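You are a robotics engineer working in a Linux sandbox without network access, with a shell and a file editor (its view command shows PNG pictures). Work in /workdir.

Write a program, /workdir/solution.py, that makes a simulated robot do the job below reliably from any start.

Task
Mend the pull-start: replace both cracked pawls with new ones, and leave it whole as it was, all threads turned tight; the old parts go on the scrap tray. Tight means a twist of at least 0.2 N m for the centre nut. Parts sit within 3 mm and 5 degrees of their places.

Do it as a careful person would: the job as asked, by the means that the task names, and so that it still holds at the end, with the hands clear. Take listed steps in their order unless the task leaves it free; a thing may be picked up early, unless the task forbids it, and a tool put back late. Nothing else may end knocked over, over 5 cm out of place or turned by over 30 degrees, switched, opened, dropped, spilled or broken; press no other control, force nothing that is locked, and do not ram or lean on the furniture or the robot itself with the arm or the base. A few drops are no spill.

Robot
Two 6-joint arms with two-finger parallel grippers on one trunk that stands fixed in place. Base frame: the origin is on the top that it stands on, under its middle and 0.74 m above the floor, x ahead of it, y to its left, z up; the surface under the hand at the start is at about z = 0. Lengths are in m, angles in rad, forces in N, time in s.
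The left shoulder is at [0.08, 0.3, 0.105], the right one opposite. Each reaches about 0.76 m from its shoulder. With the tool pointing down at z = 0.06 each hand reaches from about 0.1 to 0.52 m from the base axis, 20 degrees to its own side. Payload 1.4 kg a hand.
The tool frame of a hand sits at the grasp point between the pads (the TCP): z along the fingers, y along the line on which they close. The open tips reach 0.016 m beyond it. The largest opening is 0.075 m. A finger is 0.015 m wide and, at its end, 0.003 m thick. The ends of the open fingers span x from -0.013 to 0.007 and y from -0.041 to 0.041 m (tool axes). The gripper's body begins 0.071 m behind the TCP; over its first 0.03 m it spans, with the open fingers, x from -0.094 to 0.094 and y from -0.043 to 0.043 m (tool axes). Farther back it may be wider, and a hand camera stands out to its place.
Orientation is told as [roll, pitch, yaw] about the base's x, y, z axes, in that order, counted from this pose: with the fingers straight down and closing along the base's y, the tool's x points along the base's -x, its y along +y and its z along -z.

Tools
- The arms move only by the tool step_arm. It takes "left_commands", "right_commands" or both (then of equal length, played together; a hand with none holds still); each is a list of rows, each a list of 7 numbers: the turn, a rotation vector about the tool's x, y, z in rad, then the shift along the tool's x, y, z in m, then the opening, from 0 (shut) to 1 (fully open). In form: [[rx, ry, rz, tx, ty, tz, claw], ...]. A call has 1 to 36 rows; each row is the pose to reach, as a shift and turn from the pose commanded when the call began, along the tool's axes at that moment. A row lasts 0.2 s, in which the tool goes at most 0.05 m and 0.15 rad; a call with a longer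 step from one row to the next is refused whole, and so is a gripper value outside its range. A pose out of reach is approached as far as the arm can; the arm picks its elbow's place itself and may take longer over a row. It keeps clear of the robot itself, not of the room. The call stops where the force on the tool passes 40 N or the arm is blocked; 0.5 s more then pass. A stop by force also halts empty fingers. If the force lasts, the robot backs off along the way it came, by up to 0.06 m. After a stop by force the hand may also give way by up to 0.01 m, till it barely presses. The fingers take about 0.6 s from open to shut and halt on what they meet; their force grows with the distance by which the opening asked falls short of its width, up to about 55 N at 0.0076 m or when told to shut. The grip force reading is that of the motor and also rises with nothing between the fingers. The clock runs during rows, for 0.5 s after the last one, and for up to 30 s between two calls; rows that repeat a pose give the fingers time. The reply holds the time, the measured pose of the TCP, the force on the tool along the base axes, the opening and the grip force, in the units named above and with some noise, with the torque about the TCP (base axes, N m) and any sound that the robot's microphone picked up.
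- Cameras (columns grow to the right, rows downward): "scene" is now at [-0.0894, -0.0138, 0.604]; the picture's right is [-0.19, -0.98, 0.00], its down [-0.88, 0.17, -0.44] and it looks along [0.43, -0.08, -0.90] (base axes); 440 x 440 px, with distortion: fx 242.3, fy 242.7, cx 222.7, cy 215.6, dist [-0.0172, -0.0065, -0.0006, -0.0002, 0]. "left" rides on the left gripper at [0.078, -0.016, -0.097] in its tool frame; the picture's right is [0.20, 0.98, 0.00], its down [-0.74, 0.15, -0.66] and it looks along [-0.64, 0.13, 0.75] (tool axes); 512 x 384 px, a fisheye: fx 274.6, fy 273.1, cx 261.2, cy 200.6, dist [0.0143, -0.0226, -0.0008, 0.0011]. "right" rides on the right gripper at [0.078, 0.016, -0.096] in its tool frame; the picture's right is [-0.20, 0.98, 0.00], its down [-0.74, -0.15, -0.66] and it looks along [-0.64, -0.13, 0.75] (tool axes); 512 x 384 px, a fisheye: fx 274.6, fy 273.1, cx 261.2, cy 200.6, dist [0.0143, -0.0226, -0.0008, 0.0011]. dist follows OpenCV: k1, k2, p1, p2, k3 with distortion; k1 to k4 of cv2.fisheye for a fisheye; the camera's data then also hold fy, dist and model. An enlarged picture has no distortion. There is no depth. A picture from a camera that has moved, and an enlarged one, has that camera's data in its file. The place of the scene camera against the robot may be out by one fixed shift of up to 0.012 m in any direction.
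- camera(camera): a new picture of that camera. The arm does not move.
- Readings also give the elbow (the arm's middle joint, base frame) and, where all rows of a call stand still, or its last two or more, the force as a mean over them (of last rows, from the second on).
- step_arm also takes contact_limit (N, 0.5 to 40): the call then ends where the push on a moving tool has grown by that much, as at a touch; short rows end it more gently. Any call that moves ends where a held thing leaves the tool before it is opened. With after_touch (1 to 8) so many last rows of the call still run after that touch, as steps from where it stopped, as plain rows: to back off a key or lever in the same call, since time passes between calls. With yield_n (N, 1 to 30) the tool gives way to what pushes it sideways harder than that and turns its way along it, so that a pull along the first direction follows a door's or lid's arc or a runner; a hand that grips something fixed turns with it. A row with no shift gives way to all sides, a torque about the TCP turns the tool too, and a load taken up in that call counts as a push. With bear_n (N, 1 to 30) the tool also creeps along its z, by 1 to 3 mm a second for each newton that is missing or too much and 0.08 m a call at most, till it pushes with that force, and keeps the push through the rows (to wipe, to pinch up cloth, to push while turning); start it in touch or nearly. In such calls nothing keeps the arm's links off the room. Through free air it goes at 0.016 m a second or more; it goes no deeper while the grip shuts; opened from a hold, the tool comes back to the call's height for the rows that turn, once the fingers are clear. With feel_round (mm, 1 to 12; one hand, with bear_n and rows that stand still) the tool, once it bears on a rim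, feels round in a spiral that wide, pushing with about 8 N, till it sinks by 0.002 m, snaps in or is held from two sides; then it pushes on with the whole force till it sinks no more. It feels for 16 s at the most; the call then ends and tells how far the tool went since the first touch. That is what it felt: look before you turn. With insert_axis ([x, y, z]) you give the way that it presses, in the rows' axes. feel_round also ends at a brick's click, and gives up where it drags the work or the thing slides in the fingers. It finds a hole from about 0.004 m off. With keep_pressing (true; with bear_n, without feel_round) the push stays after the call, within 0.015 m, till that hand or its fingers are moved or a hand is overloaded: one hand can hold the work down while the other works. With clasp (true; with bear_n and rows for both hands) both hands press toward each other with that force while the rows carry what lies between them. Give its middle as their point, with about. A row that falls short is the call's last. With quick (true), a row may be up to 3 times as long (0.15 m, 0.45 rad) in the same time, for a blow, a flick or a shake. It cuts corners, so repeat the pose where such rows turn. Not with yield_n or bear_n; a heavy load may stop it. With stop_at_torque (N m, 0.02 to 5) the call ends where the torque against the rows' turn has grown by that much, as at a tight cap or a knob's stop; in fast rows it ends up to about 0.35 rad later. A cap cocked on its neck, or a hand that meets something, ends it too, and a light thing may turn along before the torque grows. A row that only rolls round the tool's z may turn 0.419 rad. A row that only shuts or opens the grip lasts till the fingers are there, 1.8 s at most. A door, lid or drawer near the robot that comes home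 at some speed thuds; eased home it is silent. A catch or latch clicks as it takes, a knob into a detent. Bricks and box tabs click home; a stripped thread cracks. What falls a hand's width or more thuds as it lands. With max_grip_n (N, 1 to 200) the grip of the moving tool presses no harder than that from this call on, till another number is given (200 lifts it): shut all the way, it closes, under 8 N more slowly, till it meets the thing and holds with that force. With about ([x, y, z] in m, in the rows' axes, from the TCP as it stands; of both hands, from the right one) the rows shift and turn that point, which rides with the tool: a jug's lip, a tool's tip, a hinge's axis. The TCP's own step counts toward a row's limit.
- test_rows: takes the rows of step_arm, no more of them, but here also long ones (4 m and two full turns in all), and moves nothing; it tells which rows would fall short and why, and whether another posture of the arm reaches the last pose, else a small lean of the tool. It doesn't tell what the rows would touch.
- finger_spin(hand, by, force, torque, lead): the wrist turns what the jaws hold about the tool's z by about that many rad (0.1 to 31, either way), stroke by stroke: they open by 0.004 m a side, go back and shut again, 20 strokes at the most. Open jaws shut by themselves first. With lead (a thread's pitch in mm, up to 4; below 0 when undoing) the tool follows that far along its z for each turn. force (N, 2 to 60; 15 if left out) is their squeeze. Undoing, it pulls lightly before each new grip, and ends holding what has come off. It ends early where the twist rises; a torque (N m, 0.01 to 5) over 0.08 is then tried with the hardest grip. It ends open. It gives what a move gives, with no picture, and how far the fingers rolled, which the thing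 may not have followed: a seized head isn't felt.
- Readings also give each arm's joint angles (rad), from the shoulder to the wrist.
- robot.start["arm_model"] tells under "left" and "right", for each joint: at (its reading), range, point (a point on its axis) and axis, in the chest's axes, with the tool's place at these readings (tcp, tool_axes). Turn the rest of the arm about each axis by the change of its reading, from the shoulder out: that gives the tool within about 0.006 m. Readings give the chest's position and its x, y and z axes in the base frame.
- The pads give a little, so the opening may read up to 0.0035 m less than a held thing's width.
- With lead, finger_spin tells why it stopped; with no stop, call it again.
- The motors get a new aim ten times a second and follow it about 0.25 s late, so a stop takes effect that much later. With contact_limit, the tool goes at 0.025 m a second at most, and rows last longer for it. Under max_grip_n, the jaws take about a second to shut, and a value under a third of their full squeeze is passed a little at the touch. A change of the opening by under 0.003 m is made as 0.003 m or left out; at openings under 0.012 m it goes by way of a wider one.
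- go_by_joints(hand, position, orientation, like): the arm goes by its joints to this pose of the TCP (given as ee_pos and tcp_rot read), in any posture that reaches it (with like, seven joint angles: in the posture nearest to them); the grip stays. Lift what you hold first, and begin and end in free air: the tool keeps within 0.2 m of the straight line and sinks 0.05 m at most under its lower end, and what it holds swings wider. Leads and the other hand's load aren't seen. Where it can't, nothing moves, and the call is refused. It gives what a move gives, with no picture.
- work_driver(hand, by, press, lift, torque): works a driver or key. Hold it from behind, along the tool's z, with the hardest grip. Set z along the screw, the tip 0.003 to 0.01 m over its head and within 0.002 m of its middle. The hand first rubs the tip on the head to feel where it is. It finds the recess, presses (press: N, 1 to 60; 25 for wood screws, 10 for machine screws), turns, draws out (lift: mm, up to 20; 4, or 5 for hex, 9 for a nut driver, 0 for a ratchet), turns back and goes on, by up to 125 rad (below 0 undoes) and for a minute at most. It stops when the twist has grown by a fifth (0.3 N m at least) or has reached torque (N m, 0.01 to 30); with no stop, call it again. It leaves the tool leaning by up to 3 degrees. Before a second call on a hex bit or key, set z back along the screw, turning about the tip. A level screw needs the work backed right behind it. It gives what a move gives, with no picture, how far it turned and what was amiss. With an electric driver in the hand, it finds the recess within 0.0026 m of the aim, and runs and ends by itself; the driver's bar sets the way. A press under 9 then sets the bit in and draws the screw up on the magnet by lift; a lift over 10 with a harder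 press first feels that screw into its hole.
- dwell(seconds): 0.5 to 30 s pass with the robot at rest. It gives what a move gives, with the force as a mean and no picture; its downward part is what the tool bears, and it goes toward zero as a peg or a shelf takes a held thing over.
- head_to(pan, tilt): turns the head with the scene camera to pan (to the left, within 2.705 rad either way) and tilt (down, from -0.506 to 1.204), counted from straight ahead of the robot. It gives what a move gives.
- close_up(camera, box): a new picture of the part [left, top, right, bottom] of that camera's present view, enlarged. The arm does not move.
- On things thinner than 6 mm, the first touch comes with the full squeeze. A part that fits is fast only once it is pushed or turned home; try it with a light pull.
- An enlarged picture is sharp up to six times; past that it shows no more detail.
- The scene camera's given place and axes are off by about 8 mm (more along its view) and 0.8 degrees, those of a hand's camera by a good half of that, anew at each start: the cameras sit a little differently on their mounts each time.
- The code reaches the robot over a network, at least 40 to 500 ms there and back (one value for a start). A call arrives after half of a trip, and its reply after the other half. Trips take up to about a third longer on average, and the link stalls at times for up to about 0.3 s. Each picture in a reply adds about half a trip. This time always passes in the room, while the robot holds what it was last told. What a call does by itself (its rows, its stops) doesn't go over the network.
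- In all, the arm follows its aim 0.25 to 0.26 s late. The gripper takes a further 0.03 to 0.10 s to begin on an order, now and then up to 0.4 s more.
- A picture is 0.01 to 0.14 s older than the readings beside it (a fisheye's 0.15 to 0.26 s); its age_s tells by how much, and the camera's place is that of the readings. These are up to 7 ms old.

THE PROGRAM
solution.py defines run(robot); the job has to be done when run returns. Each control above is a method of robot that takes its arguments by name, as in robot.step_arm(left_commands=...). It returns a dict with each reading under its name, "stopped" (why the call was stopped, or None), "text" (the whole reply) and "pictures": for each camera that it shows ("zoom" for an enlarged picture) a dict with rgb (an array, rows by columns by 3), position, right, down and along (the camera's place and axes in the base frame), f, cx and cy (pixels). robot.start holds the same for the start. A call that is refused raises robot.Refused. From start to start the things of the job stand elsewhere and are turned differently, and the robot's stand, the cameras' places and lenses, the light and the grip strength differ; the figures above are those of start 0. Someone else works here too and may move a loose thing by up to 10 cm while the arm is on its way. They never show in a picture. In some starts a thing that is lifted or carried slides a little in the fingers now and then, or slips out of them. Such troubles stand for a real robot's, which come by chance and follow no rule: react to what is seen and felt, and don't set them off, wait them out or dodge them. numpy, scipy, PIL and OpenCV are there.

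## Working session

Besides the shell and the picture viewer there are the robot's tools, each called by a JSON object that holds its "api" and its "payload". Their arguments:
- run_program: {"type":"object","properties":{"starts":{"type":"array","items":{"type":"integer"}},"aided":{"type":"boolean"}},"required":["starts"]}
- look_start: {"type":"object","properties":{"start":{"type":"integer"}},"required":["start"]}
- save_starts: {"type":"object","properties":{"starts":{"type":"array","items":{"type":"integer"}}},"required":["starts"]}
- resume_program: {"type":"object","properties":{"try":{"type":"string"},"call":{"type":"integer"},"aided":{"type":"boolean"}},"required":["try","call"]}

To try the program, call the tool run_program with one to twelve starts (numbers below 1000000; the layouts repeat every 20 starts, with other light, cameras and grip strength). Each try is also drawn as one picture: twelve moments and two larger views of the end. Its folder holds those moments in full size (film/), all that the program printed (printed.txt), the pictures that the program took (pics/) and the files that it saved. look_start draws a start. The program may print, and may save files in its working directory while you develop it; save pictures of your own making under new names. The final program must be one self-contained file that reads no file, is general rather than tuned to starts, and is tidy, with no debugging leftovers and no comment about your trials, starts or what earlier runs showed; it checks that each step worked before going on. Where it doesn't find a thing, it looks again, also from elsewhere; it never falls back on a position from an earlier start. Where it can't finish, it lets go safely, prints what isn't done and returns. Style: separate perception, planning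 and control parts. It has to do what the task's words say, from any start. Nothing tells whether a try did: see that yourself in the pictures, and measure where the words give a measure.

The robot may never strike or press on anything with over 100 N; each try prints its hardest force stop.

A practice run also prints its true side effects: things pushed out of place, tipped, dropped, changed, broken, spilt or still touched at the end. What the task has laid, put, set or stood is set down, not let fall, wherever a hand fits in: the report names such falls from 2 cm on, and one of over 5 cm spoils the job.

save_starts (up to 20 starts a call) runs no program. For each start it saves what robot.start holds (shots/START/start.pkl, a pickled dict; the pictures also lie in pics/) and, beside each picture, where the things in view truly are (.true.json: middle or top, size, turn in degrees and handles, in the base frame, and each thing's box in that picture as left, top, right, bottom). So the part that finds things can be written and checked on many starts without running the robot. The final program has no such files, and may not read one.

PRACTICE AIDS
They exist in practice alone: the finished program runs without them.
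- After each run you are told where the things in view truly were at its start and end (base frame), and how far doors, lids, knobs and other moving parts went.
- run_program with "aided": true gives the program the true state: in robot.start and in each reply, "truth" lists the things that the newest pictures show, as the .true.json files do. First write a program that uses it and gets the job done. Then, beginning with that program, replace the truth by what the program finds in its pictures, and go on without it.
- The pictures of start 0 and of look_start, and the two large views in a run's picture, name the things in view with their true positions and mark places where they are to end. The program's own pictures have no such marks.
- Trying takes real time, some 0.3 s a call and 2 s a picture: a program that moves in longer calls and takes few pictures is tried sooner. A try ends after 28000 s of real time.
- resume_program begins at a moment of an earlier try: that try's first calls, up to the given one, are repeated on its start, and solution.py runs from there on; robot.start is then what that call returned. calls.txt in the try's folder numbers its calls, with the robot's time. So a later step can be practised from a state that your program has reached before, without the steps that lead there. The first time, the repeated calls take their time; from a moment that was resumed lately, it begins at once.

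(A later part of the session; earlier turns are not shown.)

```bash
cd /workdir && cat src/70_handler.py; cat dev/build.py; cat dev/ed.py; cat dev/env.py; cat dev/fits.py; ls dev exp runs
```

```text
# ---------------------------------------------------------------------------------------------
# Control: taking parts, setting them down and seating them
# ---------------------------------------------------------------------------------------------

class Handler:
    """Brings parts to their destinations with either hand, and finds them again when they are lost."""
    GRIP_FORCE = 30

    def __init__(self, head, arms, bench):
        self.head, self.bench = head, bench
        self.hands = [Hand(arm, bench) for arm in arms]
        self.planner = Planner(bench, self.hands)
        self.at_work = None

    # -- Getting about

    def load(self, hand):
        return next((thing for thing in self.bench.things if thing.carrier is hand.arm), None)

    def travel(self, hand, goal, opening=None):
        part = self.load(hand)
        done = hand.arm.follow(self.planner.way(hand.arm, goal, part, opening), opening)
        self.check_hold(hand)
        if not done:
            raise Hindered(f"the {hand.name} arm was stopped on its way")

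    def check_hold(self, hand):
        part = self.load(hand)
        if part is not None and hand.arm.opening < part.kind.width - 4.5 * MM:
            print(f"The {part.kind.name} slipped out of the {hand.name} hand.")
            point = part.pose[:3, 3]
            height, carrier = self.bench.floor(point)
            part.settle(flat(*point[:2], height, yaw_of(part.pose)), carrier)
            self.bench.housing.touched |= carrier is self.bench.housing
            hand.arm.follow(hand.arm.route(raised(hand.arm.pose, 0.015)), part.kind.width + PLAY)
            raise Hindered("a part slipped out")

    def park(self):
        """Takes the hand that is at work back to its own side."""
        if self.at_work is not None:
            self.travel(self.at_work, parking_pose(self.at_work.arm))
            self.at_work = None

    def use(self, hand):
        """Gives the bench over to this hand."""
        if self.at_work is not hand:
            self.park()
            self.at_work = hand
        if not hand.calibrated:
            self.calibrate(hand)

    def calibrate(self, hand):
        """Looks at the fingers, and at the rim from several sides."""
        arm, housing = hand.arm, self.bench.housing
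        side = np.sign(arm.foot[1, 3])
        for attempt in range(3):
            x, y = housing.pose[:2, 3]
            spot = shift(x - 0.02 - 0.02 * attempt, y + side * 0.18, 0.125)
            self.travel(hand, spot @ turn(UP * -side * (55 - 15 * attempt) * DEG) @ POINTING_DOWN, 0.045)
            self.survey_housing()
            housing.touched = False
            found = hand.find_fingers(hand.take(), 22)
            if found and hand.find_fingers(hand.enlarge((0, 0, 4 * MM), 0.04), 12) and hand.look():
                break
        else:
            raise Trouble(f"the {hand.name} hand does not make out its fingers and the housing")
        distance, bearing = apart(arm.foot, housing.pose), arm.bearing(housing.pose)
        spot = arm.foot @ turn(UP * bearing) @ shift(min(distance, 0.36), 0, 0.113)
        for roll in np.array([1, 0, -1]) * (90 if distance < 0.38 else 55) * DEG:
            self.travel(hand, spot @ turn(UP * roll) @ POINTING_DOWN)
            hand.look()
        hand.calibrated = True

    # -- Finding things

    def survey_housing(self):
        """Checks with the head whether the housing has been moved."""
        housing, pose = self.bench.housing, self.head.find_housing()
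        if pose is not None and (apart(pose, housing.pose) > 6 * MM or abs(yaw_of(inverse(pose) @ housing.pose)) > 0.06):
            housing.pose, housing.touched = pose, True
        return pose is not None

    def find_again(self, thing):
        """Clears the head's view and searches the bench, from other angles if need be."""
        part = self.at_work and self.load(self.at_work)
        if part is not None:
            self.set_aside(self.at_work, part)
        self.park()
        for attempt in range(3):
            if attempt:
                self.head.look_round(attempt)
            if not self.survey_housing():
                continue
            if thing is self.bench.housing:
                thing.touched = True
                return
            known = [other.pose for other in self.bench.things if other is not thing and other.kind is thing.kind]
            for pose in self.head.find(self.bench, thing.kind, thing.pose, known):
                thing.settle(pose, None if thing.kind is TRAY else self.bench.floor(pose[:3, 3])[1])
                return
        raise Trouble(f"the {'housing' if thing is self.bench.housing else thing.kind.name} is not to be found")

    def persist(self, action, tries):
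        """Repeats an action till it tells that it is done, getting over what goes wrong on the way."""
        lost, reason = None, "it did not succeed"
        for _ in range(tries):
            try:
                if lost is not None:
                    self.find_again(lost)
                    lost = None
                if action():
                    return
            except Lost as trouble:
                lost, reason = trouble.thing, trouble
                note("LOST", getattr(lost, "kind", [0])[0])  # DEV
            except Hindered as trouble:
                reason = trouble
                note("HINDERED", trouble)  # DEV
        raise Trouble(f"after several tries, {reason}")

    # -- Moving parts

    def bring(self, part, destination):
        """Moves a part, leg by leg, till it is seen to lie at its destination."""
        def one_leg():
            if isinstance(part.carrier, Arm):
                self.deliver(self.at_work, part, destination)
            elif not destination.holds(part):
                leg = self.planner.leg(part, destination, self.at_work)
                note("leg", part.kind.name, leg.hand.name, round(leg.ease, 2), leg.final, dm(to_twist(leg.grip @ POINTING_DOWN))[:3], dm(to_twist(leg.stop))[2:])  # DEV
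                if self.take(leg.hand, part, leg.grip):
                    self.deliver(leg.hand, part, destination, None if leg.final else leg.stop)
            return not isinstance(part.carrier, Arm) and destination.holds(part)
        self.persist(one_leg, 10)

    def take(self, hand, part, grip):
        """Picks a part up; false if it lies otherwise than was planned for, or is missed."""
        arm, kind = hand.arm, part.kind
        self.use(hand)
        planned = self.planner.lying(part)
        self.travel(hand, raised(planned @ grip, HOVER), kind.width + PLAY)
        hand.locate(part)
        pose = self.planner.lying(part)
        if apart(pose, planned) > 8 * MM or abs(yaw_of(inverse(planned) @ pose)) > 8 * DEG:
            return False
        goal = pose @ grip
        route = arm.route(raised(goal, 0.6 * HOVER), 0.5)
        if not arm.follow(route + arm.route(goal, 0.3, route[-1])) or arm.pose[2, 3] > goal[2, 3] + 4 * MM:
            self.let_go(hand, kind)
            return False
        arm.home_in(goal, 1.2 * MM)
        arm.set_opening(0, max_grip_n=self.GRIP_FORCE)
        on_housing = part.carrier is self.bench.housing
        self.bench.housing.touched |= on_housing
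        note("grip", kind.name, round(arm.opening / MM, 1), dm(to_twist(inverse(arm.pose) @ goal)))  # DEV
        if not -3.5 * MM < arm.opening - kind.width < 1.5 * MM:
            self.let_go(hand, kind)
            return False
        self.hold(hand, part)
        if on_housing:
            top = STUD_TOP if apart(part.pose, self.bench.housing.pose) < 0.01 else PIN_TOP
            arm.follow(arm.route(raised(arm.pose, max(top + 7 * MM - part.pose[2, 3], 5 * MM)), 0.15), free=False)
            self.check_hold(hand)
            hand.look()
        return True

    @staticmethod
    def hold(hand, part):
        """Notes that the pads have squared the part up between them."""
        local = inverse(hand.arm.pose) @ part.pose
        tipped = np.arcsin(local[1, 2])
        local = turn([tipped * np.sign(local[2, 2]), 0, 0]) @ local
        if part.kind.outline.period:
            local = local @ turn(UP * -np.arctan(local[1, 0] / local[1, 1]))
        local[:3, 3] = carry(inverse(hand.arm.pose), part.pose[:3, 3]) * [1, 0, 1]
        part.local, part.carrier = local, hand.arm

    def let_go(self, hand, kind):
        arm = hand.arm
        arm.set_opening(kind.width + PLAY)
        arm.move(raised(arm.pose, HOVER), pace=0.4)

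    def release(self, hand, part, pose, carrier):
        """Lets go of a part that rests at about this pose, and looks at how it lies."""
        part.settle(pose, carrier)
        self.let_go(hand, part.kind)
        hand.locate(part)

    def deliver(self, hand, part, destination, relay=None):
        """Sets a held part down at the relay pose or its destination, or failing that nearby."""
        if relay is None and isinstance(destination, Seat):
            done = self.seat(hand, part, destination)
        elif relay is None:
            done = self.set_down(hand, part, lambda: destination.poses(part), destination.carrier)
        else:
            done = self.set_down(hand, part, lambda: [relay])
        if not done:
            self.set_aside(hand, part)

    def set_aside(self, hand, part):
        """Sets a held part down on a free spot nearby, level if the hand can reach that."""
        for spot in islice(Clearing(self.bench, part.pose[:3, 3]).spots(part), 8):
            as_held = pose_of(part.pose[:3, :3], spot[:3, 3])
            as_held = raised(as_held, BOARD_TOP - carry(as_held, part.underside())[:, 2].min())
            for poses in ([spot @ turn(UP * yaw) for yaw in TURN[::10]], [as_held]):
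                if self.set_down(hand, part, lambda: poses):
                    return
        raise Trouble(f"there is no place to set the {part.kind.name} down")

    def set_down(self, hand, part, poses, tray=None):
        """Lowers a held part onto one of the poses and lets go; false if none is reached or free."""
        arm = hand.arm
        goal = self.planner.release_pose(hand, part, poses())
        if goal is not None and tray is not None:
            self.travel(hand, raised(goal @ inverse(part.local), HOVER + 3 * MM))
            hand.locate(tray)
            goal = self.planner.release_pose(hand, part, poses())
        if goal is None:
            return False
        tool = goal @ inverse(part.local)
        self.travel(hand, raised(tool, HOVER + 3 * MM))
        rest = arm.lower(raised(tool, -1.5 * MM))
        note("down", part.kind.name, round(rest / MM, 1), arm.force)  # DEV
        self.check_hold(hand)
        if rest > 8 * MM:
            arm.move(raised(tool, HOVER))
            return False
        self.release(hand, part, flat(*part.pose[:2, 3], goal[2, 3], yaw_of(part.pose)), tray)
        return True

    def seat(self, hand, part, seat):
        """Threads a held part onto its pin or the stud; false if it has to be gripped anew."""
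        arm = hand.arm
        for offset in np.array([(0, 0), (1, 0), (-1, 0), (0, 1), (0, -1)]) * 1.3 * MM:
            if not self.line_up(hand, part, seat):
                return False
            heading = yaw_of(arm.pose @ POINTING_DOWN)
            tool = shift(*carry(turn(UP * heading), (*offset, 0))) @ seat.pose @ inverse(part.local)
            entry = seat.post_top - seat.pose[2, 3]
            arm.home_in(raised(tool, entry + 3 * MM), 0.4 * MM)
            self.bench.housing.touched = True
            rest = arm.lower(raised(tool, entry - 6 * MM), 0.08)
            note("enter", part.kind.name, round(rest / MM, 1), dm(to_twist(inverse(arm.pose) @ tool)), arm.force)  # DEV
            if rest < 2.5 * MM + max(6 * MM - entry, 0) and entry > 6 * MM:
                rest = arm.lower(raised(tool, -1.5 * MM))
                note("seated", part.kind.name, round(rest / MM, 1), dm(to_twist(inverse(arm.pose) @ tool)), arm.force)  # DEV
            self.check_hold(hand)
            if rest < max(4 * MM, 7.5 * MM - entry) and arm.pose[2, 3] - tool[2, 3] < 3 * MM:
                self.release(hand, part, seat.pose, seat.carrier)
                return True
            arm.move(raised(tool, entry + 6 * MM), pace=0.2)
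        return False

    def line_up(self, hand, part, seat):
        """Holds the part over its seat and measures both; false if the part sits badly in the fingers."""
        for _ in range(3):
            if self.planner.release_pose(hand, part, [seat.pose]) is None:
                return False
            above = raised(seat.pose, seat.post_top + 7 * MM - seat.pose[2, 3])
            self.travel(hand, above @ inverse(part.local))
            if not hand.look():
                raise Lost(self.bench.housing)
            if not hand.measure_held(part):
                return False
            miss = inverse(seat.pose) @ part.pose
            if apart(miss, np.eye(4)) < 4 * MM and tilt_of(miss) < 3 * DEG:
                return True
        return False


def parking_pose(arm):
    return arm.foot @ shift(0.25, 0, 0.21) @ POINTING_DOWN @ turn([0, -30 * DEG, 0])
"""build.py [experiment.py] | build.py --final"""
import sys,glob,re
def source(dev=True,upto='99'):
    parts=[open(f).read() for f in sorted(glob.glob('/workdir/src/*.py')) if f.split('/')[-1][:2]<=upto]
    if dev: parts.insert(1,open('/workdir/dev/devhead.py').read())
    s=''.join(parts)
    if not dev: s=''.join(l for l in s.splitlines(True) if not l.rstrip().endswith('# DEV'))
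    return s
if __name__=='__main__':
    args=sys.argv[1:]
    if '--final' in args: s=source(False)
    else:
        s=source(); calls=0
        if '--resume' in args:
            i=args.index('--resume'); run,step=args[i+1],int(args[i+2]); del args[i:i+3]
            import pickle
            snap=[e for e in pickle.load(open(f'/workdir/runs/{run}/log.pkl','rb'))['log'] if e['kind']=='snapshot' and e['number']==step][0]
            s=s.replace('    job = Job(robot)\n','    job = None\n')+f"\nRESUME = ({step}, {snap['state']!r})\n"; calls=snap['call']; print('resume',run,'at call',calls)
        s+=''.join('\n\n'+open(f).read() for f in args)
        s+=f"""

_run = run
def run(robot):
    robot = Counting(robot, {calls})
    try:
        _run(robot)
    finally:
        note("== END call", robot.calls, "t", robot.t, time.strftime("%H:%M:%S"))
        dump(robot)
"""
    compile(s,'solution.py','exec'); open('/workdir/solution.py','w').write(s); print(len(s.splitlines()),'lines')
def ed(name,*pairs):
    import glob
    p=glob.glob(f'/workdir/src/{name}*')[0]; s=open(p).read()
    for a,b in zip(pairs[::2],pairs[1::2]):
        assert s.count(a)==1,(p,s.count(a),a)
        s=s.replace(a,b)
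    open(p,'w').write(s)
def between(name,start,end,new):
    import glob
    p=glob.glob(f'/workdir/src/{name}*')[0]; s=open(p).read()
    assert s.count(start)==1,(p,s.count(start),start)
    i=s.index(start); j=s.index(end,i+len(start)) if end else len(s)
    open(p,'w').write(s[:i]+new+s[j:])
import sys,glob; sys.path.insert(0,'/workdir/dev')
import build
exec(compile(build.source(),'src','exec'))
from mont import mont
def load(run):
    return pickle.load(open(sorted(glob.glob(f'/workdir/runs/{run}*/log.pkl'))[-1],'rb'))
class Fake:
    def __init__(s,start): s.start=start
def overlay(view,outline,pose,hidden=None,gamma=0.7,scale=1,img=None,col=(255,0,255)):
    if img is None: img=cv2.resize((255*(view.rgb/255)**gamma).astype(np.uint8),None,fx=scale,fy=scale,interpolation=cv2.INTER_CUBIC)
    e=outline.visible(view,pose,hidden)
    for p in view.pixels(e.points,pose): cv2.circle(img,tuple(int(round(v*16)) for v in (p+.5)*scale-.5),10,col,-1,cv2.LINE_AA,4)
    return img
def rectify(view,pose,xs,ys,res=0.1e-3,gamma=0.7,grid=None):
    X,Y=np.meshgrid(np.arange(xs[0],xs[1],res),np.arange(ys[1],ys[0],-res))
    P=view.pixels(np.stack([X,Y,0*X],-1),pose).astype(np.float32)
    img=cv2.remap((255*(view.rgb/255)**gamma).astype(np.uint8),P[...,0],P[...,1],cv2.INTER_CUBIC)
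    if grid:
        for gx in np.arange(np.ceil(xs[0]/grid)*grid,xs[1],grid):
            for gy in np.arange(np.ceil(ys[0]/grid)*grid,ys[1],grid):
                cv2.circle(img,(int(round((gx-xs[0])/res)),int(round((ys[1]-gy)/res))),2 if abs(gx)>1e-9 and abs(gy)>1e-9 else 3,(0,255,255),-1)
    return img
def views(run):
    return [(unpack(e['view']),e) for e in load(run)['log'] if e['kind']=='view']
exec(open('/workdir/dev/env.py').read())
KINDS={k.name:k for k in (NEW_PAWL,OLD_PAWL,RETAINER,WASHER,NUT,TRAY)}
def fits(run):
    """(zoom view, whole view, whole entry, fit entry) for each logged fit"""
    out=[]; whole=zoom=None
    for e in load(run)['log']:
        if e['kind']=='view':
            if 'joints' in e: whole=e
            else: zoom=e
        elif e['kind']=='fit': out.append((unpack(zoom['view']),unpack(whole['view']),whole,e))
    return out
def hid_of(w,we): return behind_fingers(w.pose@inverse(we['mount']),we['opening'],w.pose[:3,3])
def label(img,t):
    cv2.putText(img,t,(4,16),cv2.FONT_HERSHEY_SIMPLEX,0.55,(255,255,0),1,cv2.LINE_AA); return img
dev:
avg.py
ba1.py
ba2.py
build.py
cmp1.py
cmp2.py
devhead.py
ed.py
env.py
fing1.py
fing2.py
fits.py
kin1.py
lib0.py
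mock.py
mont.py
parts1.py
vis0.py

exp:
relay.py

runs:
002_start1
003_start1
004_start1
005_start1
005_start2
005_start3
006_start1
007_start2
007_start3
008_start0
008_start15
008_start2
008_start4
008_start7
008_start9
009_start0
009_start15
009_start2
009_start4
009_start5
009_start9
```

```bash
cd /workdir && cat dev/devhead.py; cat exp/relay.py; cat dev/mock.py; ls runs/009_start0 runs/009_start0/film; cut -c1-220 runs/009_start0/notes.txt | tail -90
```

```text
import pickle, time
np.set_printoptions(precision=2, suppress=True, linewidth=220)
LOG = []
def record(kind, **fields):
    LOG.append(dict(kind=kind, **fields))
def note(*words):
    LOG.append(dict(kind="note", text=" ".join(str(w) for w in words)))
def dm(twist):
    return np.asarray(twist) / spread(1, 1)
def dump(robot):
    pickle.dump(dict(log=LOG, start=dict(robot.start)), open("log.pkl", "wb"))
    open("notes.txt", "w").write("\n".join(e["text"] for e in LOG if e["kind"] == "note") + "\n")
def pack(view):
    return dict(rgb=view.rgb.astype(np.uint8), f=view.focal[0], fy=view.focal[1], cx=view.centre[0] + 0.5, cy=view.centre[1] + 0.5, model=view.model,
                dist=view.dist, right=view.told_pose[:3, 0], down=view.told_pose[:3, 1], along=view.told_pose[:3, 2], position=view.told_pose[:3, 3], pose=view.pose.copy())
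def unpack(p):
    view = View(p); view.pose = p["pose"].copy(); return view

import io, base64, zlib
RESUME = None
STOP_AFTER = 99
SKIP = ()
class Counting:
    def __init__(self, robot, calls=0):
        self._robot, self.calls, self.start, self.Refused, self.t = robot, calls, robot.start, robot.Refused, 0
    def __getattr__(self, name):
        method = getattr(self._robot, name)
        def call(**options):
            self.calls += 1
            try:
                reply = method(**options)
            except self.Refused as e:
                note("REFUSED", name, str(e)[:300]); raise
            self.t = reply.get("time_s", self.t)
            extra = [l[:200] for l in reply.get("text", "").split("\n") if l and not l.startswith(("left", "right", "chest", "head", "time", "stops so far", "stopped in"))]
            if name == "step_arm" and (extra or reply.get("stopped")): note("TEXT", self.calls, reply.get("stopped"), extra)
            if "truth" in reply: record("truth", call=self.calls, truth=reply["truth"])
            return reply
        return call
def snapshot(job):
    names = {id(v): k for k, v in globals().items() if isinstance(v, (type, tuple)) and k.isidentifier()}
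    class P(pickle.Pickler):
        def persistent_id(self, o):
            if isinstance(o, Counting): return "robot"
            if isinstance(o, View) or (isinstance(o, dict) and "text" in o): return "none"
            if id(o) in names and (isinstance(o, Kind) or isinstance(o, type) and o.__module__ == Kind.__module__): return "g:" + names[id(o)]
    f = io.BytesIO(); P(f, 2).dump(job); return base64.b85encode(zlib.compress(f.getvalue())).decode()
def restore(text, robot):
    class U(pickle.Unpickler):
        def persistent_load(self, p): return robot if p == "robot" else None if p == "none" else globals()[p[2:]]
    return U(io.BytesIO(zlib.decompress(base64.b85decode(text)))).load()
def resumed(job, robot):
    return (job, 0) if RESUME is None else (restore(RESUME[1], robot), RESUME[0])
def skip(job, number, first, name):
    if number < first or number > STOP_AFTER or number in SKIP: return True
    robot = job.head.robot
    note("== STEP", number, name, "call", robot.calls, "t", robot.t, time.strftime("%H:%M:%S"))
    try: record("snapshot", number=number, call=robot.calls, state=snapshot(job))
    except Exception as e: note("no snapshot", repr(e))
    dump(robot)
    return False
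T0 = time.time()
_play = Arm.play
def play(self, *a, **k):
    if time.time() - T0 > 1100: raise SystemExit
    return _play(self, *a, **k)
Arm.play = play
class Once(Clearing):
    done = False
    def holds(self, part): return self.done
def relay(job, n):
    h, part = job.handler, job.bench.new_pawls[n]
    dest = Once(job.bench, (job.bench.board[0, 3] - 0.03, -0.03, 0))
    def act():
        leg = h.planner.leg(part, dest, h.at_work)
        note("leg", part.kind.name, leg.hand.name, round(leg.ease, 2), leg.final, dm(to_twist(leg.grip @ POINTING_DOWN))[:3], dm(to_twist(leg.stop))[2:])
        if not h.take(leg.hand, part, leg.grip): return False
        leg.hand.arm.move(raised(leg.hand.arm.pose, 0.03))
        leg.hand.look(); leg.hand.measure_held(part)
        h.deliver(leg.hand, part, dest, leg.stop)
        return True
    h.persist(act, 4)
def tray(job):
    h = job.handler; hand = h.hands[1]; h.use(hand)
    t = job.bench.tray.pose
    h.travel(hand, flat(*t[:2, 3], 0.075, hand.arm.bearing(t)) @ POINTING_DOWN)
    hand.locate(job.bench.tray)
Job.steps = lambda job: [("stock", job.take_stock), ("r0", lambda: relay(job, 0)), ("r1", lambda: relay(job, 1)), ("tray", lambda: tray(job))]
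_run0 = run
def run(robot):
    try: _run0(robot)
    except SystemExit: print("time")
"""Kinematic stand-in: no pictures, no contact.  Checks planning, row limits and control flow."""
exec(open('/workdir/dev/env.py').read())
import json
class Refused(Exception): pass
class Mock:
    Refused=Refused
    def __init__(s,n):
        s.start=pickle.load(open(f'/workdir/shots/{n}/start.pkl','rb')); s.T=json.load(open(glob.glob(f'/workdir/shots/{n}/pics/*scene*.true.json')[0]))
        s.T=s.T if isinstance(s.T,list) else s.T['things']
        s.arms={k:Arm(Fake(s.start),k) for k in ('left','right')}; s.q={k:a.joints.copy() for k,a in s.arms.items()}; s.w={k:0.075 for k in s.q}; s.t=0; s.low=9; s.job=None; s.strokes=0; s.worst=(9,None)
    def step_arm(s,quick=False,stop_at_torque=None,max_grip_n=None,**cmd):
        (key,rows),=cmd.items(); side=key.split('_')[0]; L=s.arms[side].linkage; p0=L.pose(s.q[side]); prev=p0; stopped=None
        assert 1<=len(rows)<=36
        b=s.job.bench
        for r in rows:
            p=p0@from_twist(np.array(r[:6])); d=to_twist(inverse(prev)@p); k=3 if quick else 1
            if np.linalg.norm(d[:3])>0.15*k or np.linalg.norm(d[3:])>0.05*k or not 0<=r[6]<=1: raise Refused(f'row {dm(d)}')
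            q=L.solve(p,s.q[side]); assert q is not None and L.margin(q)>-1e-3,(q,); s.q[side]=q; prev=p; s.t+=0.2
        s.t+=0.8; w=rows[-1][6]*0.075
        tool=s.job.arms[side=='right'].calibration.pose(s.q[side]); M=0
        if b:
            tip=carry(tool,(0,0,TIP))
            for th in b.things:
                if th.kind.width and np.linalg.norm(carry(th.pose,th.kind.grip)-tip)<0.005 or th.carrier is s.job.arms[side=='right']: w=max(w,th.kind.width-0.001)
            if stop_at_torque and b.nut.pose[2,3]<0.0729: stopped='torque'; s.q[side][5]*=0.3; s.tight=True
            if getattr(s,'tight',0): M=0.5
        s.w[side]=w; out=dict(time_s=s.t,stopped=stopped,text='')
        for k in s.q:
            p=s.arms[k].linkage.pose(s.q[k]); out[k+'_ee_pos']=p[:3,3]; out[k+'_tcp_rot']=Rotation.from_matrix((p@POINTING_DOWN)[:3,:3]).as_euler('xyz')
            out[k+'_joint angles']=np.insert(s.q[k],2,0); out[k+'_grip_width']=s.w[k]; out[k+'_ft_force']=np.zeros(3); out[k+'_moment']=np.array([0,0,M])
        return out
def truth(s,name): return [flat(t['centre'][0],t['centre'][1],t['foot_top_z'][0] if not t['tilt'] else 0.006,t['yaw']*DEG)@turn([0,-t['tilt']*DEG,0]) for t in s.T if name in t['name']]
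Head.find_housing=lambda s: flat(*truth(M,'centre nut')[0][:2,3],0)
Head.find=lambda s,bench,kind,near,known: iter(truth(M,'tray' if kind is TRAY else 'white'))
Hand.look=lambda s: True
Hand.find_fingers=lambda *a: True
Hand.take=Hand.enlarge=lambda *a: None
def _loc(s,t): t.settle(t.pose,None if t.kind is TRAY else s.bench.floor(t.pose[:3,3])[1])
Hand.locate=_loc
Hand.measure_held=lambda s,p: True
NutTurner.measure=lambda s: None
NutTurner.comes_off=lambda s: s.nut.pose[2,3]>0.0795
_init=Job.__init__
def init(s,r): _init(s,r); M.job=s
Job.__init__=init
_ai=Arm.__init__
def ai(s,*a): _ai(s,*a); s.lead*=0.05
Arm.__init__=ai
dump=lambda r:None
for n in map(int,sys.argv[1:]):
    M=Mock(n); LOG.clear(); t=time.process_time(); R=Counting(M); run(R)
    print(n,'sim',round(M.t),'calls',R.calls,'cpu',round(time.process_time()-t),' '.join(''.join(w[0] for w in e['text'].split()[1:2])+e['text'].split('[')[0].split()[-3][0].upper()+e['text'].split('[')[0].split()[-2]+('' if 'True' in e['text'] else '~') for e in LOG if e['kind']=='note' and e['text'].startswith('leg')))
    if len(sys.argv)==2: print('\n'.join(e['text'] for e in LOG if e['kind']=='note' and not e['text'].startswith(('   home','stroke'))))
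runs/009_start0:
calls.txt
film
film.png
log.pkl
notes.txt
pics
printed.txt
solution.py

runs/009_start0/film:
00_0s.png
01_24s.png
02_66s.png
03_117s.png
04_187s.png
05_286s.png
06_399s.png
07_554s.png
08_697s.png
09_862s.png
10_1007s.png
11_1185s.png
   tighten 0.34 lag -0.044 F [-0.1 -1.4  6.5] M [-0.01 -0.17  0.11] None
rim left 11.8 169 0.84 [-0.01  0.04  0.6   9.91  2.95 -0.07]
   nut at [ 0.15  0.    0.01 -0.44 71.61] 1.0 housing [ 9.54 19.03 39.16]
rim left 1.4 162 0.88 [ 0.    0.06 -0.   -0.51  0.04  0.07]
   nut at [ 0.14  0.05  0.07 -0.41 71.35] 0.97 housing [ 9.54 19.03 39.16]
   home 0 [ 0.07  0.05  0.25 -0.22 -0.53 -0.07]
stroke -1 0.1 True roll -114 F [ 0.5 -1.2  2.7] M [-0.09  0.01  0.11] 26.1 None
rim left 12.9 156 0.83 [-0.03  0.11  1.75 -0.79 -0.6  -0.08]
   nut at [ 0.22  0.02 -0.   -0.38 71.5 ] 0.95 housing [11.29 18.32 38.55]
   home 0 [-0.17 -0.46  0.61 -0.42  1.12 -0.86]
TEXT 595 stopped in row 4 (left hand): the torque grew by the amount asked; the commanded pose is now the measured one []
stroke -1 0.1 False roll 101 F [-0.7 -0.2  0.3] M [-0.08 -0.1  -0.1 ] 26.1 stopped in row 4 (left hand): the torque grew by the amount asked; the commanded pose is now the measured one
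   tighten 0.04 lag -0.035 F [ 2.1 -0.3  7.5] M [0.07 0.04 0.08] None
   tighten 0.065 lag -0.044 F [-0.1 -0.2  5.5] M [ 0.02 -0.04  0.18] None
   tighten 0.09 lag -0.038 F [1.  0.6 5.5] M [0.1  0.14 0.18] None
   tighten 0.115 lag -0.049 F [ 2.1 -0.8  5.1] M [0.08 0.15 0.17] None
   tighten 0.14 lag -0.042 F [ 0.6 -1.   5.4] M [0.13 0.2  0.13] None
   tighten 0.165 lag -0.04 F [ 1.3 -1.4  4.1] M [0.11 0.21 0.1 ] None
   tighten 0.19 lag -0.037 F [ 1.8 -1.2  3.6] M [0.13 0.17 0.14] None
   tighten 0.215 lag -0.041 F [ 1.3 -0.9  5.6] M [0.16 0.23 0.14] None
   tighten 0.24 lag -0.041 F [ 0.9 -1.1  3.1] M [0.16 0.16 0.17] None
   tighten 0.265 lag -0.038 F [ 0.6 -2.1  3.5] M [0.13 0.21 0.15] None
   tighten 0.29 lag -0.044 F [1.1 0.  4. ] M [0.02 0.06 0.17] None
   tighten 0.315 lag -0.044 F [ 0.9 -2.   4.5] M [0.17 0.18 0.15] None
   tighten 0.34 lag -0.045 F [ 1.1 -1.8  3.2] M [0.16 0.12 0.21] None
rim left 11.8 171 0.81 [-0.04  0.09  0.03  2.42 -8.29 -0.2 ]
   nut at [ 0.12 -0.02  0.09 -0.38 71.3 ] 0.99 housing [11.32 10.69 42.57]
rim left 1.5 168 0.88 [-0.06  0.05  0.   -0.83 -0.36  0.07]
   nut at [ 0.19  0.02  0.03 -0.4  71.26] 0.96 housing [11.32 10.69 42.57]
   home 0 [0.31 0.02 0.38 0.52 1.2  0.34]
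TEXT 617 stopped in row 23 (left hand): the torque grew by the amount asked; the commanded pose is now the measured one []
stroke -1 0.1 False roll -7 F [-1.2  1.2 -0.5] M [-0.03  0.04 -0.06] 26.4 stopped in row 23 (left hand): the torque grew by the amount asked; the commanded pose is now the measured one
   tighten 0.04 lag -0.034 F [ 2.1 -2.9  5.9] M [ 0.08 -0.04  0.19] None
   tighten 0.065 lag -0.037 F [ 1.  -2.5  4. ] M [ 0.03 -0.03  0.18] None
   tighten 0.09 lag -0.038 F [ 0.9 -2.9  6.5] M [ 0.1  -0.07  0.2 ] None
   tighten 0.115 lag -0.042 F [ 0.1 -2.4  5.5] M [ 0.06 -0.1   0.19] None
   tighten 0.14 lag -0.04 F [ 0.1 -2.4  6.1] M [ 0.08 -0.07  0.18] None
   tighten 0.165 lag -0.036 F [-0.3 -2.4  5.9] M [ 0.1  -0.07  0.17] None
   tighten 0.19 lag -0.039 F [-0.1 -1.2  4.6] M [ 0.04 -0.07  0.16] None
   tighten 0.215 lag -0.039 F [-0.7 -1.8  4.5] M [ 0.05 -0.09  0.19] None
   tighten 0.24 lag -0.041 F [ 0.6 -1.9  6.3] M [ 0.06 -0.06  0.17] None
   tighten 0.265 lag -0.037 F [ 0.6 -1.9  6.4] M [ 0.06 -0.09  0.17] None
   tighten 0.29 lag -0.037 F [-1.  -0.5  4.2] M [ 0.02 -0.05  0.16] None
   tighten 0.315 lag -0.036 F [-0.2 -2.4  6.2] M [ 0.04 -0.1   0.14] None
   tighten 0.34 lag -0.043 F [ 0.1 -1.2  5.3] M [0.01 0.06 0.21] None
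rim left 11.7 182 0.91 [ 0.03 -0.01 -3.48  9.71  2.89 -0.08]
   nut at [ 0.12 -0.    0.05 -0.38 71.42] 0.99 housing [ 7.83 15.96 51.28]
rim left 1.4 172 0.92 [-0.01  0.12  0.1  -0.05 -0.15  0.35]
   nut at [ 0.13  0.09  0.1  -0.34 71.42] 0.96 housing [ 7.83 15.96 51.28]
   home 0 [-0.24 -0.08  0.07 -0.06  1.21 -0.76]
TEXT 639 stopped in row 5 (left hand): the torque grew by the amount asked; the commanded pose is now the measured one []
stroke -1 0.1 False roll 97 F [ 0.6 -0.7 -0.1] M [-0.03 -0.04 -0.11] 26.7 stopped in row 5 (left hand): the torque grew by the amount asked; the commanded pose is now the measured one
   tighten 0.04 lag -0.031 F [ 1.2 -0.7  6.1] M [0.1  0.09 0.16] None
   tighten 0.065 lag -0.033 F [ 0.5 -0.3  4.4] M [0.16 0.12 0.15] None
   tighten 0.09 lag -0.039 F [1.2 0.1 5.8] M [0.1  0.09 0.18] None
   tighten 0.115 lag -0.036 F [ 2.  -0.9  5. ] M [0.11 0.05 0.17] None
   tighten 0.14 lag -0.044 F [1.9 0.  5.7] M [0.08 0.07 0.2 ] None
   tighten 0.165 lag -0.042 F [ 0.5 -1.   4.3] M [0.06 0.1  0.17] None
   tighten 0.19 lag -0.036 F [0.8 0.1 4.2] M [0.01 0.03 0.15] None
   tighten 0.215 lag -0.043 F [-0.7 -0.8  4.9] M [0.03 0.06 0.18] None
   tighten 0.24 lag -0.042 F [ 1.1 -0.5  4.9] M [0.06 0.11 0.15] None
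   tighten 0.265 lag -0.042 F [ 0.7 -0.3  4.2] M [0.03 0.01 0.2 ] None
   tighten 0.29 lag -0.04 F [ 1.1 -1.4  5.4] M [0.09 0.09 0.14] None
   tighten 0.315 lag -0.043 F [ 2.3 -1.1  5.6] M [0.09 0.01 0.14] None
   tighten 0.34 lag -0.044 F [ 1.8 -2.1  4.9] M [0.12 0.12 0.13] None
rim left 11.7 162 0.76 [ 0.04  0.05 -0.27  1.93 -9.13  0.21]
   nut at [ 0.08 -0.01  0.1  -0.25 71.29] 1.0 housing [ 7.56  7.23 54.77]
rim left 1.5 156 0.81 [ 0.01  0.05 -0.   -0.18 -0.17  0.18]
   nut at [ 0.16 -0.05  0.08 -0.36 71.38] 0.98 housing [ 7.56  7.23 54.77]
   home 0 [-0.25 -0.15  0.06  0.29  0.81  0.7 ]
stroke -1 0.1 True roll -115 F [ 0.3 -1.7  1.4] M [-0.06 -0.01  0.12] 27.1 None
rim left 12.9 169 0.9 [ 0.09  0.13 -5.17 -0.19  3.14  0.  ]
   nut at [ 0.16  0.    0.17 -0.4  71.45] 0.85 housing [ 2.39 10.26 53.7 ]
   home 1 [ 0.32  0.18  0.08  0.71  0.01 -0.96]
TEXT 668 stopped in row 12 (left hand): the torque grew by the amount asked; the commanded pose is now the measured one []
stroke -1 0.1 False roll 58 F [-0.3  0.9  0.3] M [-0.03 -0.06 -0.1 ] 26.1 stopped in row 12 (left hand): the torque grew by the amount asked; the commanded pose is now the measured one
   tighten 0.04 lag -0.03 F [ 1.6 -0.9  5.1] M [0.22 0.05 0.09] None
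   tighten 0.065 lag -0.042 F [ 0.9 -0.4  5. ] M [0.16 0.01 0.12] None
   tighten 0.09 lag -0.042 F [ 1.6 -0.7  5.9] M [0.25 0.08 0.2 ] None
   tighten 0.115 lag -0.044 F [ 0.2 -1.8  4.8] M [0.2  0.05 0.16] None
   tighten 0.14 lag -0.044 F [-0.1 -0.5  4.7] M [0.14 0.05 0.15] None
   tighten 0.165 lag -0.043 F [ 0.4 -1.3  4.6] M [0.2  0.04 0.17] None
   tighten 0.19 lag -0.042 F [ 0.5 -1.5  4.6] M [ 0.17 -0.01  0.16] None
   tighten 0.215 lag -0.046 F [ 1.4 -2.5  4.5] M [0.21 0.04 0.14] None
   tighten 0.24 lag -0.048 F [ 1.2 -2.   5.5] M [0.02 0.02 0.21] None
   tighten 0.265 lag -0.045 F [ 1.5 -3.4  6.3] M [0.22 0.03 0.14] None
   tighten 0.29 lag -0.054 F [ 2.3 -1.6  6.1] M [0.18 0.07 0.18] None
   tighten 0.315 lag -0.049 F [ 1.7 -2.   4.4] M [0.25 0.03 0.19] None
   tighten 0.34 lag -0.046 F [ 0.9 -3.2  5.2] M [0.2  0.05 0.17] None
== END call 684 t 1184.7 13:21:52
```

View /workdir/start0/pics/000_scene.png

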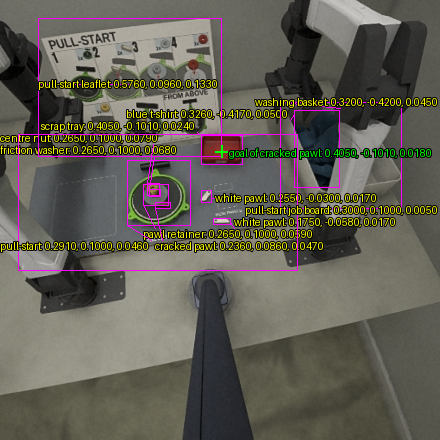

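View /workdir/runs/009_start0/film.png

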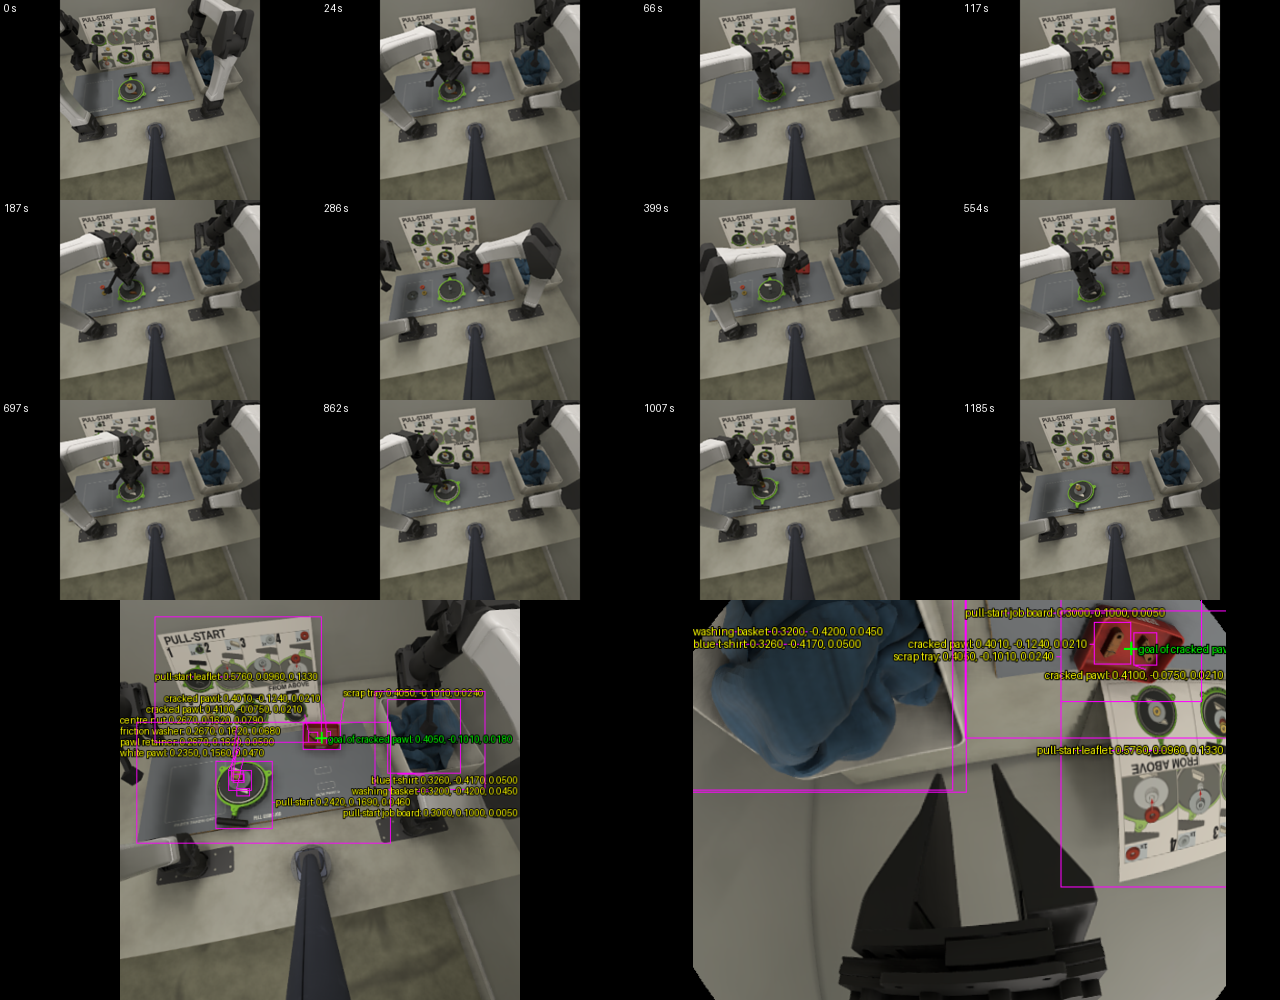

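```bash
cd /workdir && grep -n "STEP\|stroke\|nut at\|pull" runs/009_start0/notes.txt | cut -c1-200 | head -90
```

```text
1:== STEP 0 find the parts call 0 t 0 12:30:26
5:== STEP 1 undo the centre nut call 10 t 5.5 12:30:49
13:   nut at [-0.14  0.23  0.4   0.3  71.78] 1.0 housing [0. 0. 0.]
15:   nut at [-0.13  0.15  0.32  0.27 71.62] 0.98 housing [0. 0. 0.]
17:stroke 1 0.38 True roll 115 F [ 3.3 -1.   1.8] M [ 0.08  0.22 -0.07] 26.1 None
19:   nut at [-0.13  0.12  0.29  0.28 72.38] 1.0 housing [0.17 0.1  0.29]
21:stroke 1 0.38 True roll 115 F [1.5 0.1 2.5] M [-0.06 -0.02 -0.01] 26.7 None
23:   nut at [-0.13  0.17  0.33  0.25 73.19] 0.98 housing [0.33 0.88 0.74]
25:stroke 1 0.38 True roll 115 F [ 1.5 -0.2  1.8] M [ 0.03 -0.11 -0.05] 26.7 None
27:   nut at [-0.12  0.1   0.34  0.3  73.95] 1.0 housing [0.45 0.74 0.44]
29:stroke 1 0.38 True roll 115 F [ 1.8 -1.3  1.5] M [ 0.11  0.12 -0.04] 26.1 None
31:   nut at [-0.06  0.09  0.29  0.26 74.66] 1.0 housing [0.54 1.15 0.62]
33:stroke 1 0.38 True roll 115 F [ 2.2 -1.9  0.6] M [ 0.02  0.05 -0.07] 27.1 None
35:   nut at [-0.06  0.11  0.29  0.24 75.32] 0.98 housing [0.82 1.04 0.95]
37:stroke 1 0.38 True roll 115 F [2.2 0.2 1.1] M [-0.03 -0.07 -0.08] 26.4 None
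39:   nut at [-0.06  0.1   0.35  0.3  76.3 ] 0.99 housing [1.19 0.88 1.35]
41:stroke 1 0.38 True roll 115 F [ 2.6 -0.4  0. ] M [ 0.04  0.01 -0.07] 26.4 None
42:   pull -0.0 [-0.9 -0.5 -5.9]
44:   nut at [-0.05  0.1   0.35  0.27 77.21] 1.0 housing [1.14 1.06 2.24]
46:stroke 1 0.38 True roll 115 F [1.3 1.1 1.4] M [-0.09 -0.01 -0.05] 27.1 None
47:   pull -0.0 [ 0.  -0.9 -5.7]
49:   nut at [-0.08  0.11  0.34  0.4  77.97] 1.0 housing [1.6  0.93 2.67]
51:stroke 1 0.38 True roll 115 F [ 2.5 -1.4  1.5] M [ 0.    0.01 -0.05] 26.4 None
52:   pull 0.4 [-1.  -0.2 -6.2]
54:   nut at [-0.08  0.12  0.32  0.41 78.69] 0.99 housing [1.67 0.65 3.04]
56:stroke 1 0.38 True roll 115 F [1.2 0.7 0.7] M [-0.05 -0.02 -0.04] 26.7 None
57:   pull 2.8 [ 0.4 -0.5 -1.8]
59:== STEP 2 set the nut aside call 88 t 138.4 12:37:45
64:== STEP 3 take the washer off call 94 t 148.0 12:38:11
75:== STEP 4 take the retainer off call 108 t 170.9 12:39:03
86:== STEP 5 scrap the first cracked pawl call 123 t 196.1 12:39:56
104:== STEP 6 scrap the second cracked pawl call 154 t 243.8 12:41:33
126:== STEP 7 fit the first new pawl call 189 t 306.2 12:43:38
144:== STEP 8 fit the second new pawl call 221 t 361.1 12:45:15
168:== STEP 9 fit the retainer call 255 t 427.8 12:47:06
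182:== STEP 10 fit the washer call 271 t 455.0 12:47:51
211:== STEP 11 start the nut call 312 t 511.6 12:49:36
224:== STEP 12 tighten the nut call 330 t 537.8 12:50:20
226:   nut at [ 0.16  0.03  0.21 -0.38 79.11] 1.0 housing [ 1.56 -1.78  2.89]
228:   nut at [ 0.13  0.03  0.12 -0.54 78.83] 0.94 housing [ 1.56 -1.78  2.89]
230:stroke -1 0.19 True roll -114 F [ 0.6 -1.9  2.7] M [-0.04  0.04  0.03] 27.1 None
232:   nut at [ 0.12  0.01  0.09 -0.41 78.13] 0.94 housing [ 1.46 -1.98  2.25]
234:stroke -1 0.38 True roll -115 F [ 1.8 -2.6  1. ] M [0.06 0.11 0.04] 26.4 None
236:   nut at [ 0.1   0.02  0.12 -0.31 77.36] 0.98 housing [ 0.9  -1.9   1.99]
238:stroke -1 0.38 True roll -115 F [ 0.  -1.8  0.9] M [-0.15 -0.14  0.05] 27.1 None
240:   nut at [ 0.11  0.04  0.05 -0.41 76.68] 0.93 housing [ 0.8  -1.7   2.02]
242:stroke -1 0.38 True roll -115 F [ 0.7 -1.5  0.5] M [-0.03  0.03  0.04] 26.7 None
244:   nut at [ 0.12  0.09  0.03 -0.37 75.8 ] 0.95 housing [ 0.71 -1.99  1.96]
246:stroke -1 0.38 True roll -115 F [ 1.4 -0.9  0.7] M [-0.11 -0.01  0.06] 26.4 None
248:   nut at [ 0.1   0.06  0.07 -0.36 74.92] 0.98 housing [ 0.63 -1.57  2.26]
250:stroke -1 0.38 True roll -115 F [ 0.2 -2.5  1. ] M [0.   0.04 0.06] 27.1 None
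252:   nut at [ 0.17 -0.02  0.1  -0.39 73.97] 0.98 housing [ 0.62 -1.44  1.94]
254:stroke -1 0.1 True roll -115 F [ 1.3 -2.3  0.9] M [0.2  0.05 0.09] 26.7 None
256:   nut at [ 0.07  0.08  0.1  -0.29 73.57] 0.96 housing [ 0.02 -1.43  1.05]
258:stroke -1 0.1 True roll -115 F [-0.6 -1.4  0.8] M [-0.07 -0.11  0.04] 26.1 None
260:   nut at [ 0.09  0.07  0.17 -0.33 72.62] 1.0 housing [-0.24 -1.4   1.16]
262:stroke -1 0.1 True roll -115 F [ 1.1 -1.6  2.1] M [-0.11 -0.05  0.01] 27.1 None
264:   nut at [ 0.11  0.06  0.11 -0.36 71.76] 0.98 housing [-0.72 -1.25  0.29]
267:stroke -1 0.1 False roll -1 F [ 0.5  0.5 -0.6] M [-0.01  0.01 -0.02] 26.4 stopped in row 22 (left hand): the torque grew by the amount asked; the commanded pose is now the measured one
282:   nut at [ 0.07 -0.03  0.05 -0.45 71.65] 1.0 housing [-0.6   5.39  9.03]
284:   nut at [ 0.14 -0.02  0.1  -0.39 71.38] 0.97 housing [-0.6   5.39  9.03]
287:stroke -1 0.1 False roll 112 F [ 1.4 -1.3  0.8] M [-0.05 -0.09 -0.14] 27.1 stopped in row 3 (left hand): the torque grew by the amount asked; the commanded pose is now the measured one
302:   nut at [ 0.11 -0.08  0.11 -0.41 71.41] 0.95 housing [ 0.91 -1.01  8.39]
305:stroke -1 0.1 False roll 37 F [ 1.5 -0.6  0.4] M [-0.08 -0.01 -0.12] 26.4 stopped in row 16 (left hand): the torque grew by the amount asked; the commanded pose is now the measured one
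320:   nut at [ 0.08 -0.03  0.07 -0.39 71.31] 1.0 housing [ 2.33 -0.63 15.96]
322:   nut at [ 0.18 -0.    0.11 -0.4  71.48] 0.93 housing [ 2.33 -0.63 15.96]
325:stroke -1 0.1 False roll -15 F [ 0.1  0.  -0.2] M [-0.04  0.   -0.06] 27.1 stopped in row 25 (left hand): the torque grew by the amount asked; the commanded pose is now the measured one
340:   nut at [ 0.15 -0.02 -0.07 -0.42 71.67] 1.0 housing [ 3.54  8.08 20.43]
342:   nut at [ 0.14 -0.02  0.02 -0.36 71.32] 0.92 housing [ 3.54  8.08 20.43]
345:stroke -1 0.1 False roll 94 F [1.1 0.  0.3] M [-0.01 -0.08 -0.12] 27.1 stopped in row 5 (left hand): the torque grew by the amount asked; the commanded pose is now the measured one
360:   nut at [ 0.05 -0.03  0.08 -0.4  71.44] 1.0 housing [ 3.69  2.3  26.33]
362:   nut at [ 0.19 -0.03  0.05 -0.4  71.46] 0.91 housing [ 3.69  2.3  26.33]
365:stroke -1 0.1 False roll -59 F [-1.   1.2 -2. ] M [-0.01 -0.01 -0.06] 27.1 stopped in row 33 (left hand): the torque grew by the amount asked; the commanded pose is now the measured one
380:   nut at [ 0.15 -0.12  0.   -0.48 71.7 ] 0.97 housing [ 5.94 14.16 23.56]
382:   nut at [ 0.23  0.03 -0.01 -0.49 71.34] 0.9 housing [ 5.94 14.16 23.56]
384:stroke -1 0.1 True roll -114 F [ 1.7 -1.6  1.7] M [0.02 0.05 0.13] 26.7 None
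386:   nut at [ 0.16  0.05  0.   -0.49 71.46] 0.94 housing [ 8.88 16.5  21.6 ]
389:stroke -1 0.1 False roll 65 F [ 1.3 -1.5  0.5] M [-0.05 -0.04 -0.13] 26.4 stopped in row 10 (left hand): the torque grew by the amount asked; the commanded pose is now the measured one
404:   nut at [ 0.14  0.02 -0.02 -0.45 71.54] 1.0 housing [ 8.93 14.1  30.01]
406:   nut at [ 0.14  0.06  0.05 -0.34 71.27] 1.0 housing [ 8.93 14.1  30.01]
409:stroke -1 0.1 False roll -5 F [-0.2  1.3 -1. ] M [-0.1   0.07 -0.08] 26.1 stopped in row 23 (left hand): the torque grew by the amount asked; the commanded pose is now the measured one
424:   nut at [ 0.15  0.    0.01 -0.44 71.61] 1.0 housing [ 9.54 19.03 39.16]
426:   nut at [ 0.14  0.05  0.07 -0.41 71.35] 0.97 housing [ 9.54 19.03 39.16]
428:stroke -1 0.1 True roll -114 F [ 0.5 -1.2  2.7] M [-0.09  0.01  0.11] 26.1 None
430:   nut at [ 0.22  0.02 -0.   -0.38 71.5 ] 0.95 housing [11.29 18.32 38.55]
433:stroke -1 0.1 False roll 101 F [-0.7 -0.2  0.3] M [-0.08 -0.1  -0.1 ] 26.1 stopped in row 4 (left hand): the torque grew by the amount asked; the commanded pose is now the measured one
448:   nut at [ 0.12 -0.02  0.09 -0.38 71.3 ] 0.99 housing [11.32 10.69 42.57]
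450:   nut at [ 0.19  0.02  0.03 -0.4  71.26] 0.96 housing [11.32 10.69 42.57]
453:stroke -1 0.1 False roll -7 F [-1.2  1.2 -0.5] M [-0.03  0.04 -0.06] 26.4 stopped in row 23 (left hand): the torque grew by the amount asked; the commanded pose is now the measured one
468:   nut at [ 0.12 -0.    0.05 -0.38 71.42] 0.99 housing [ 7.83 15.96 51.28]
```

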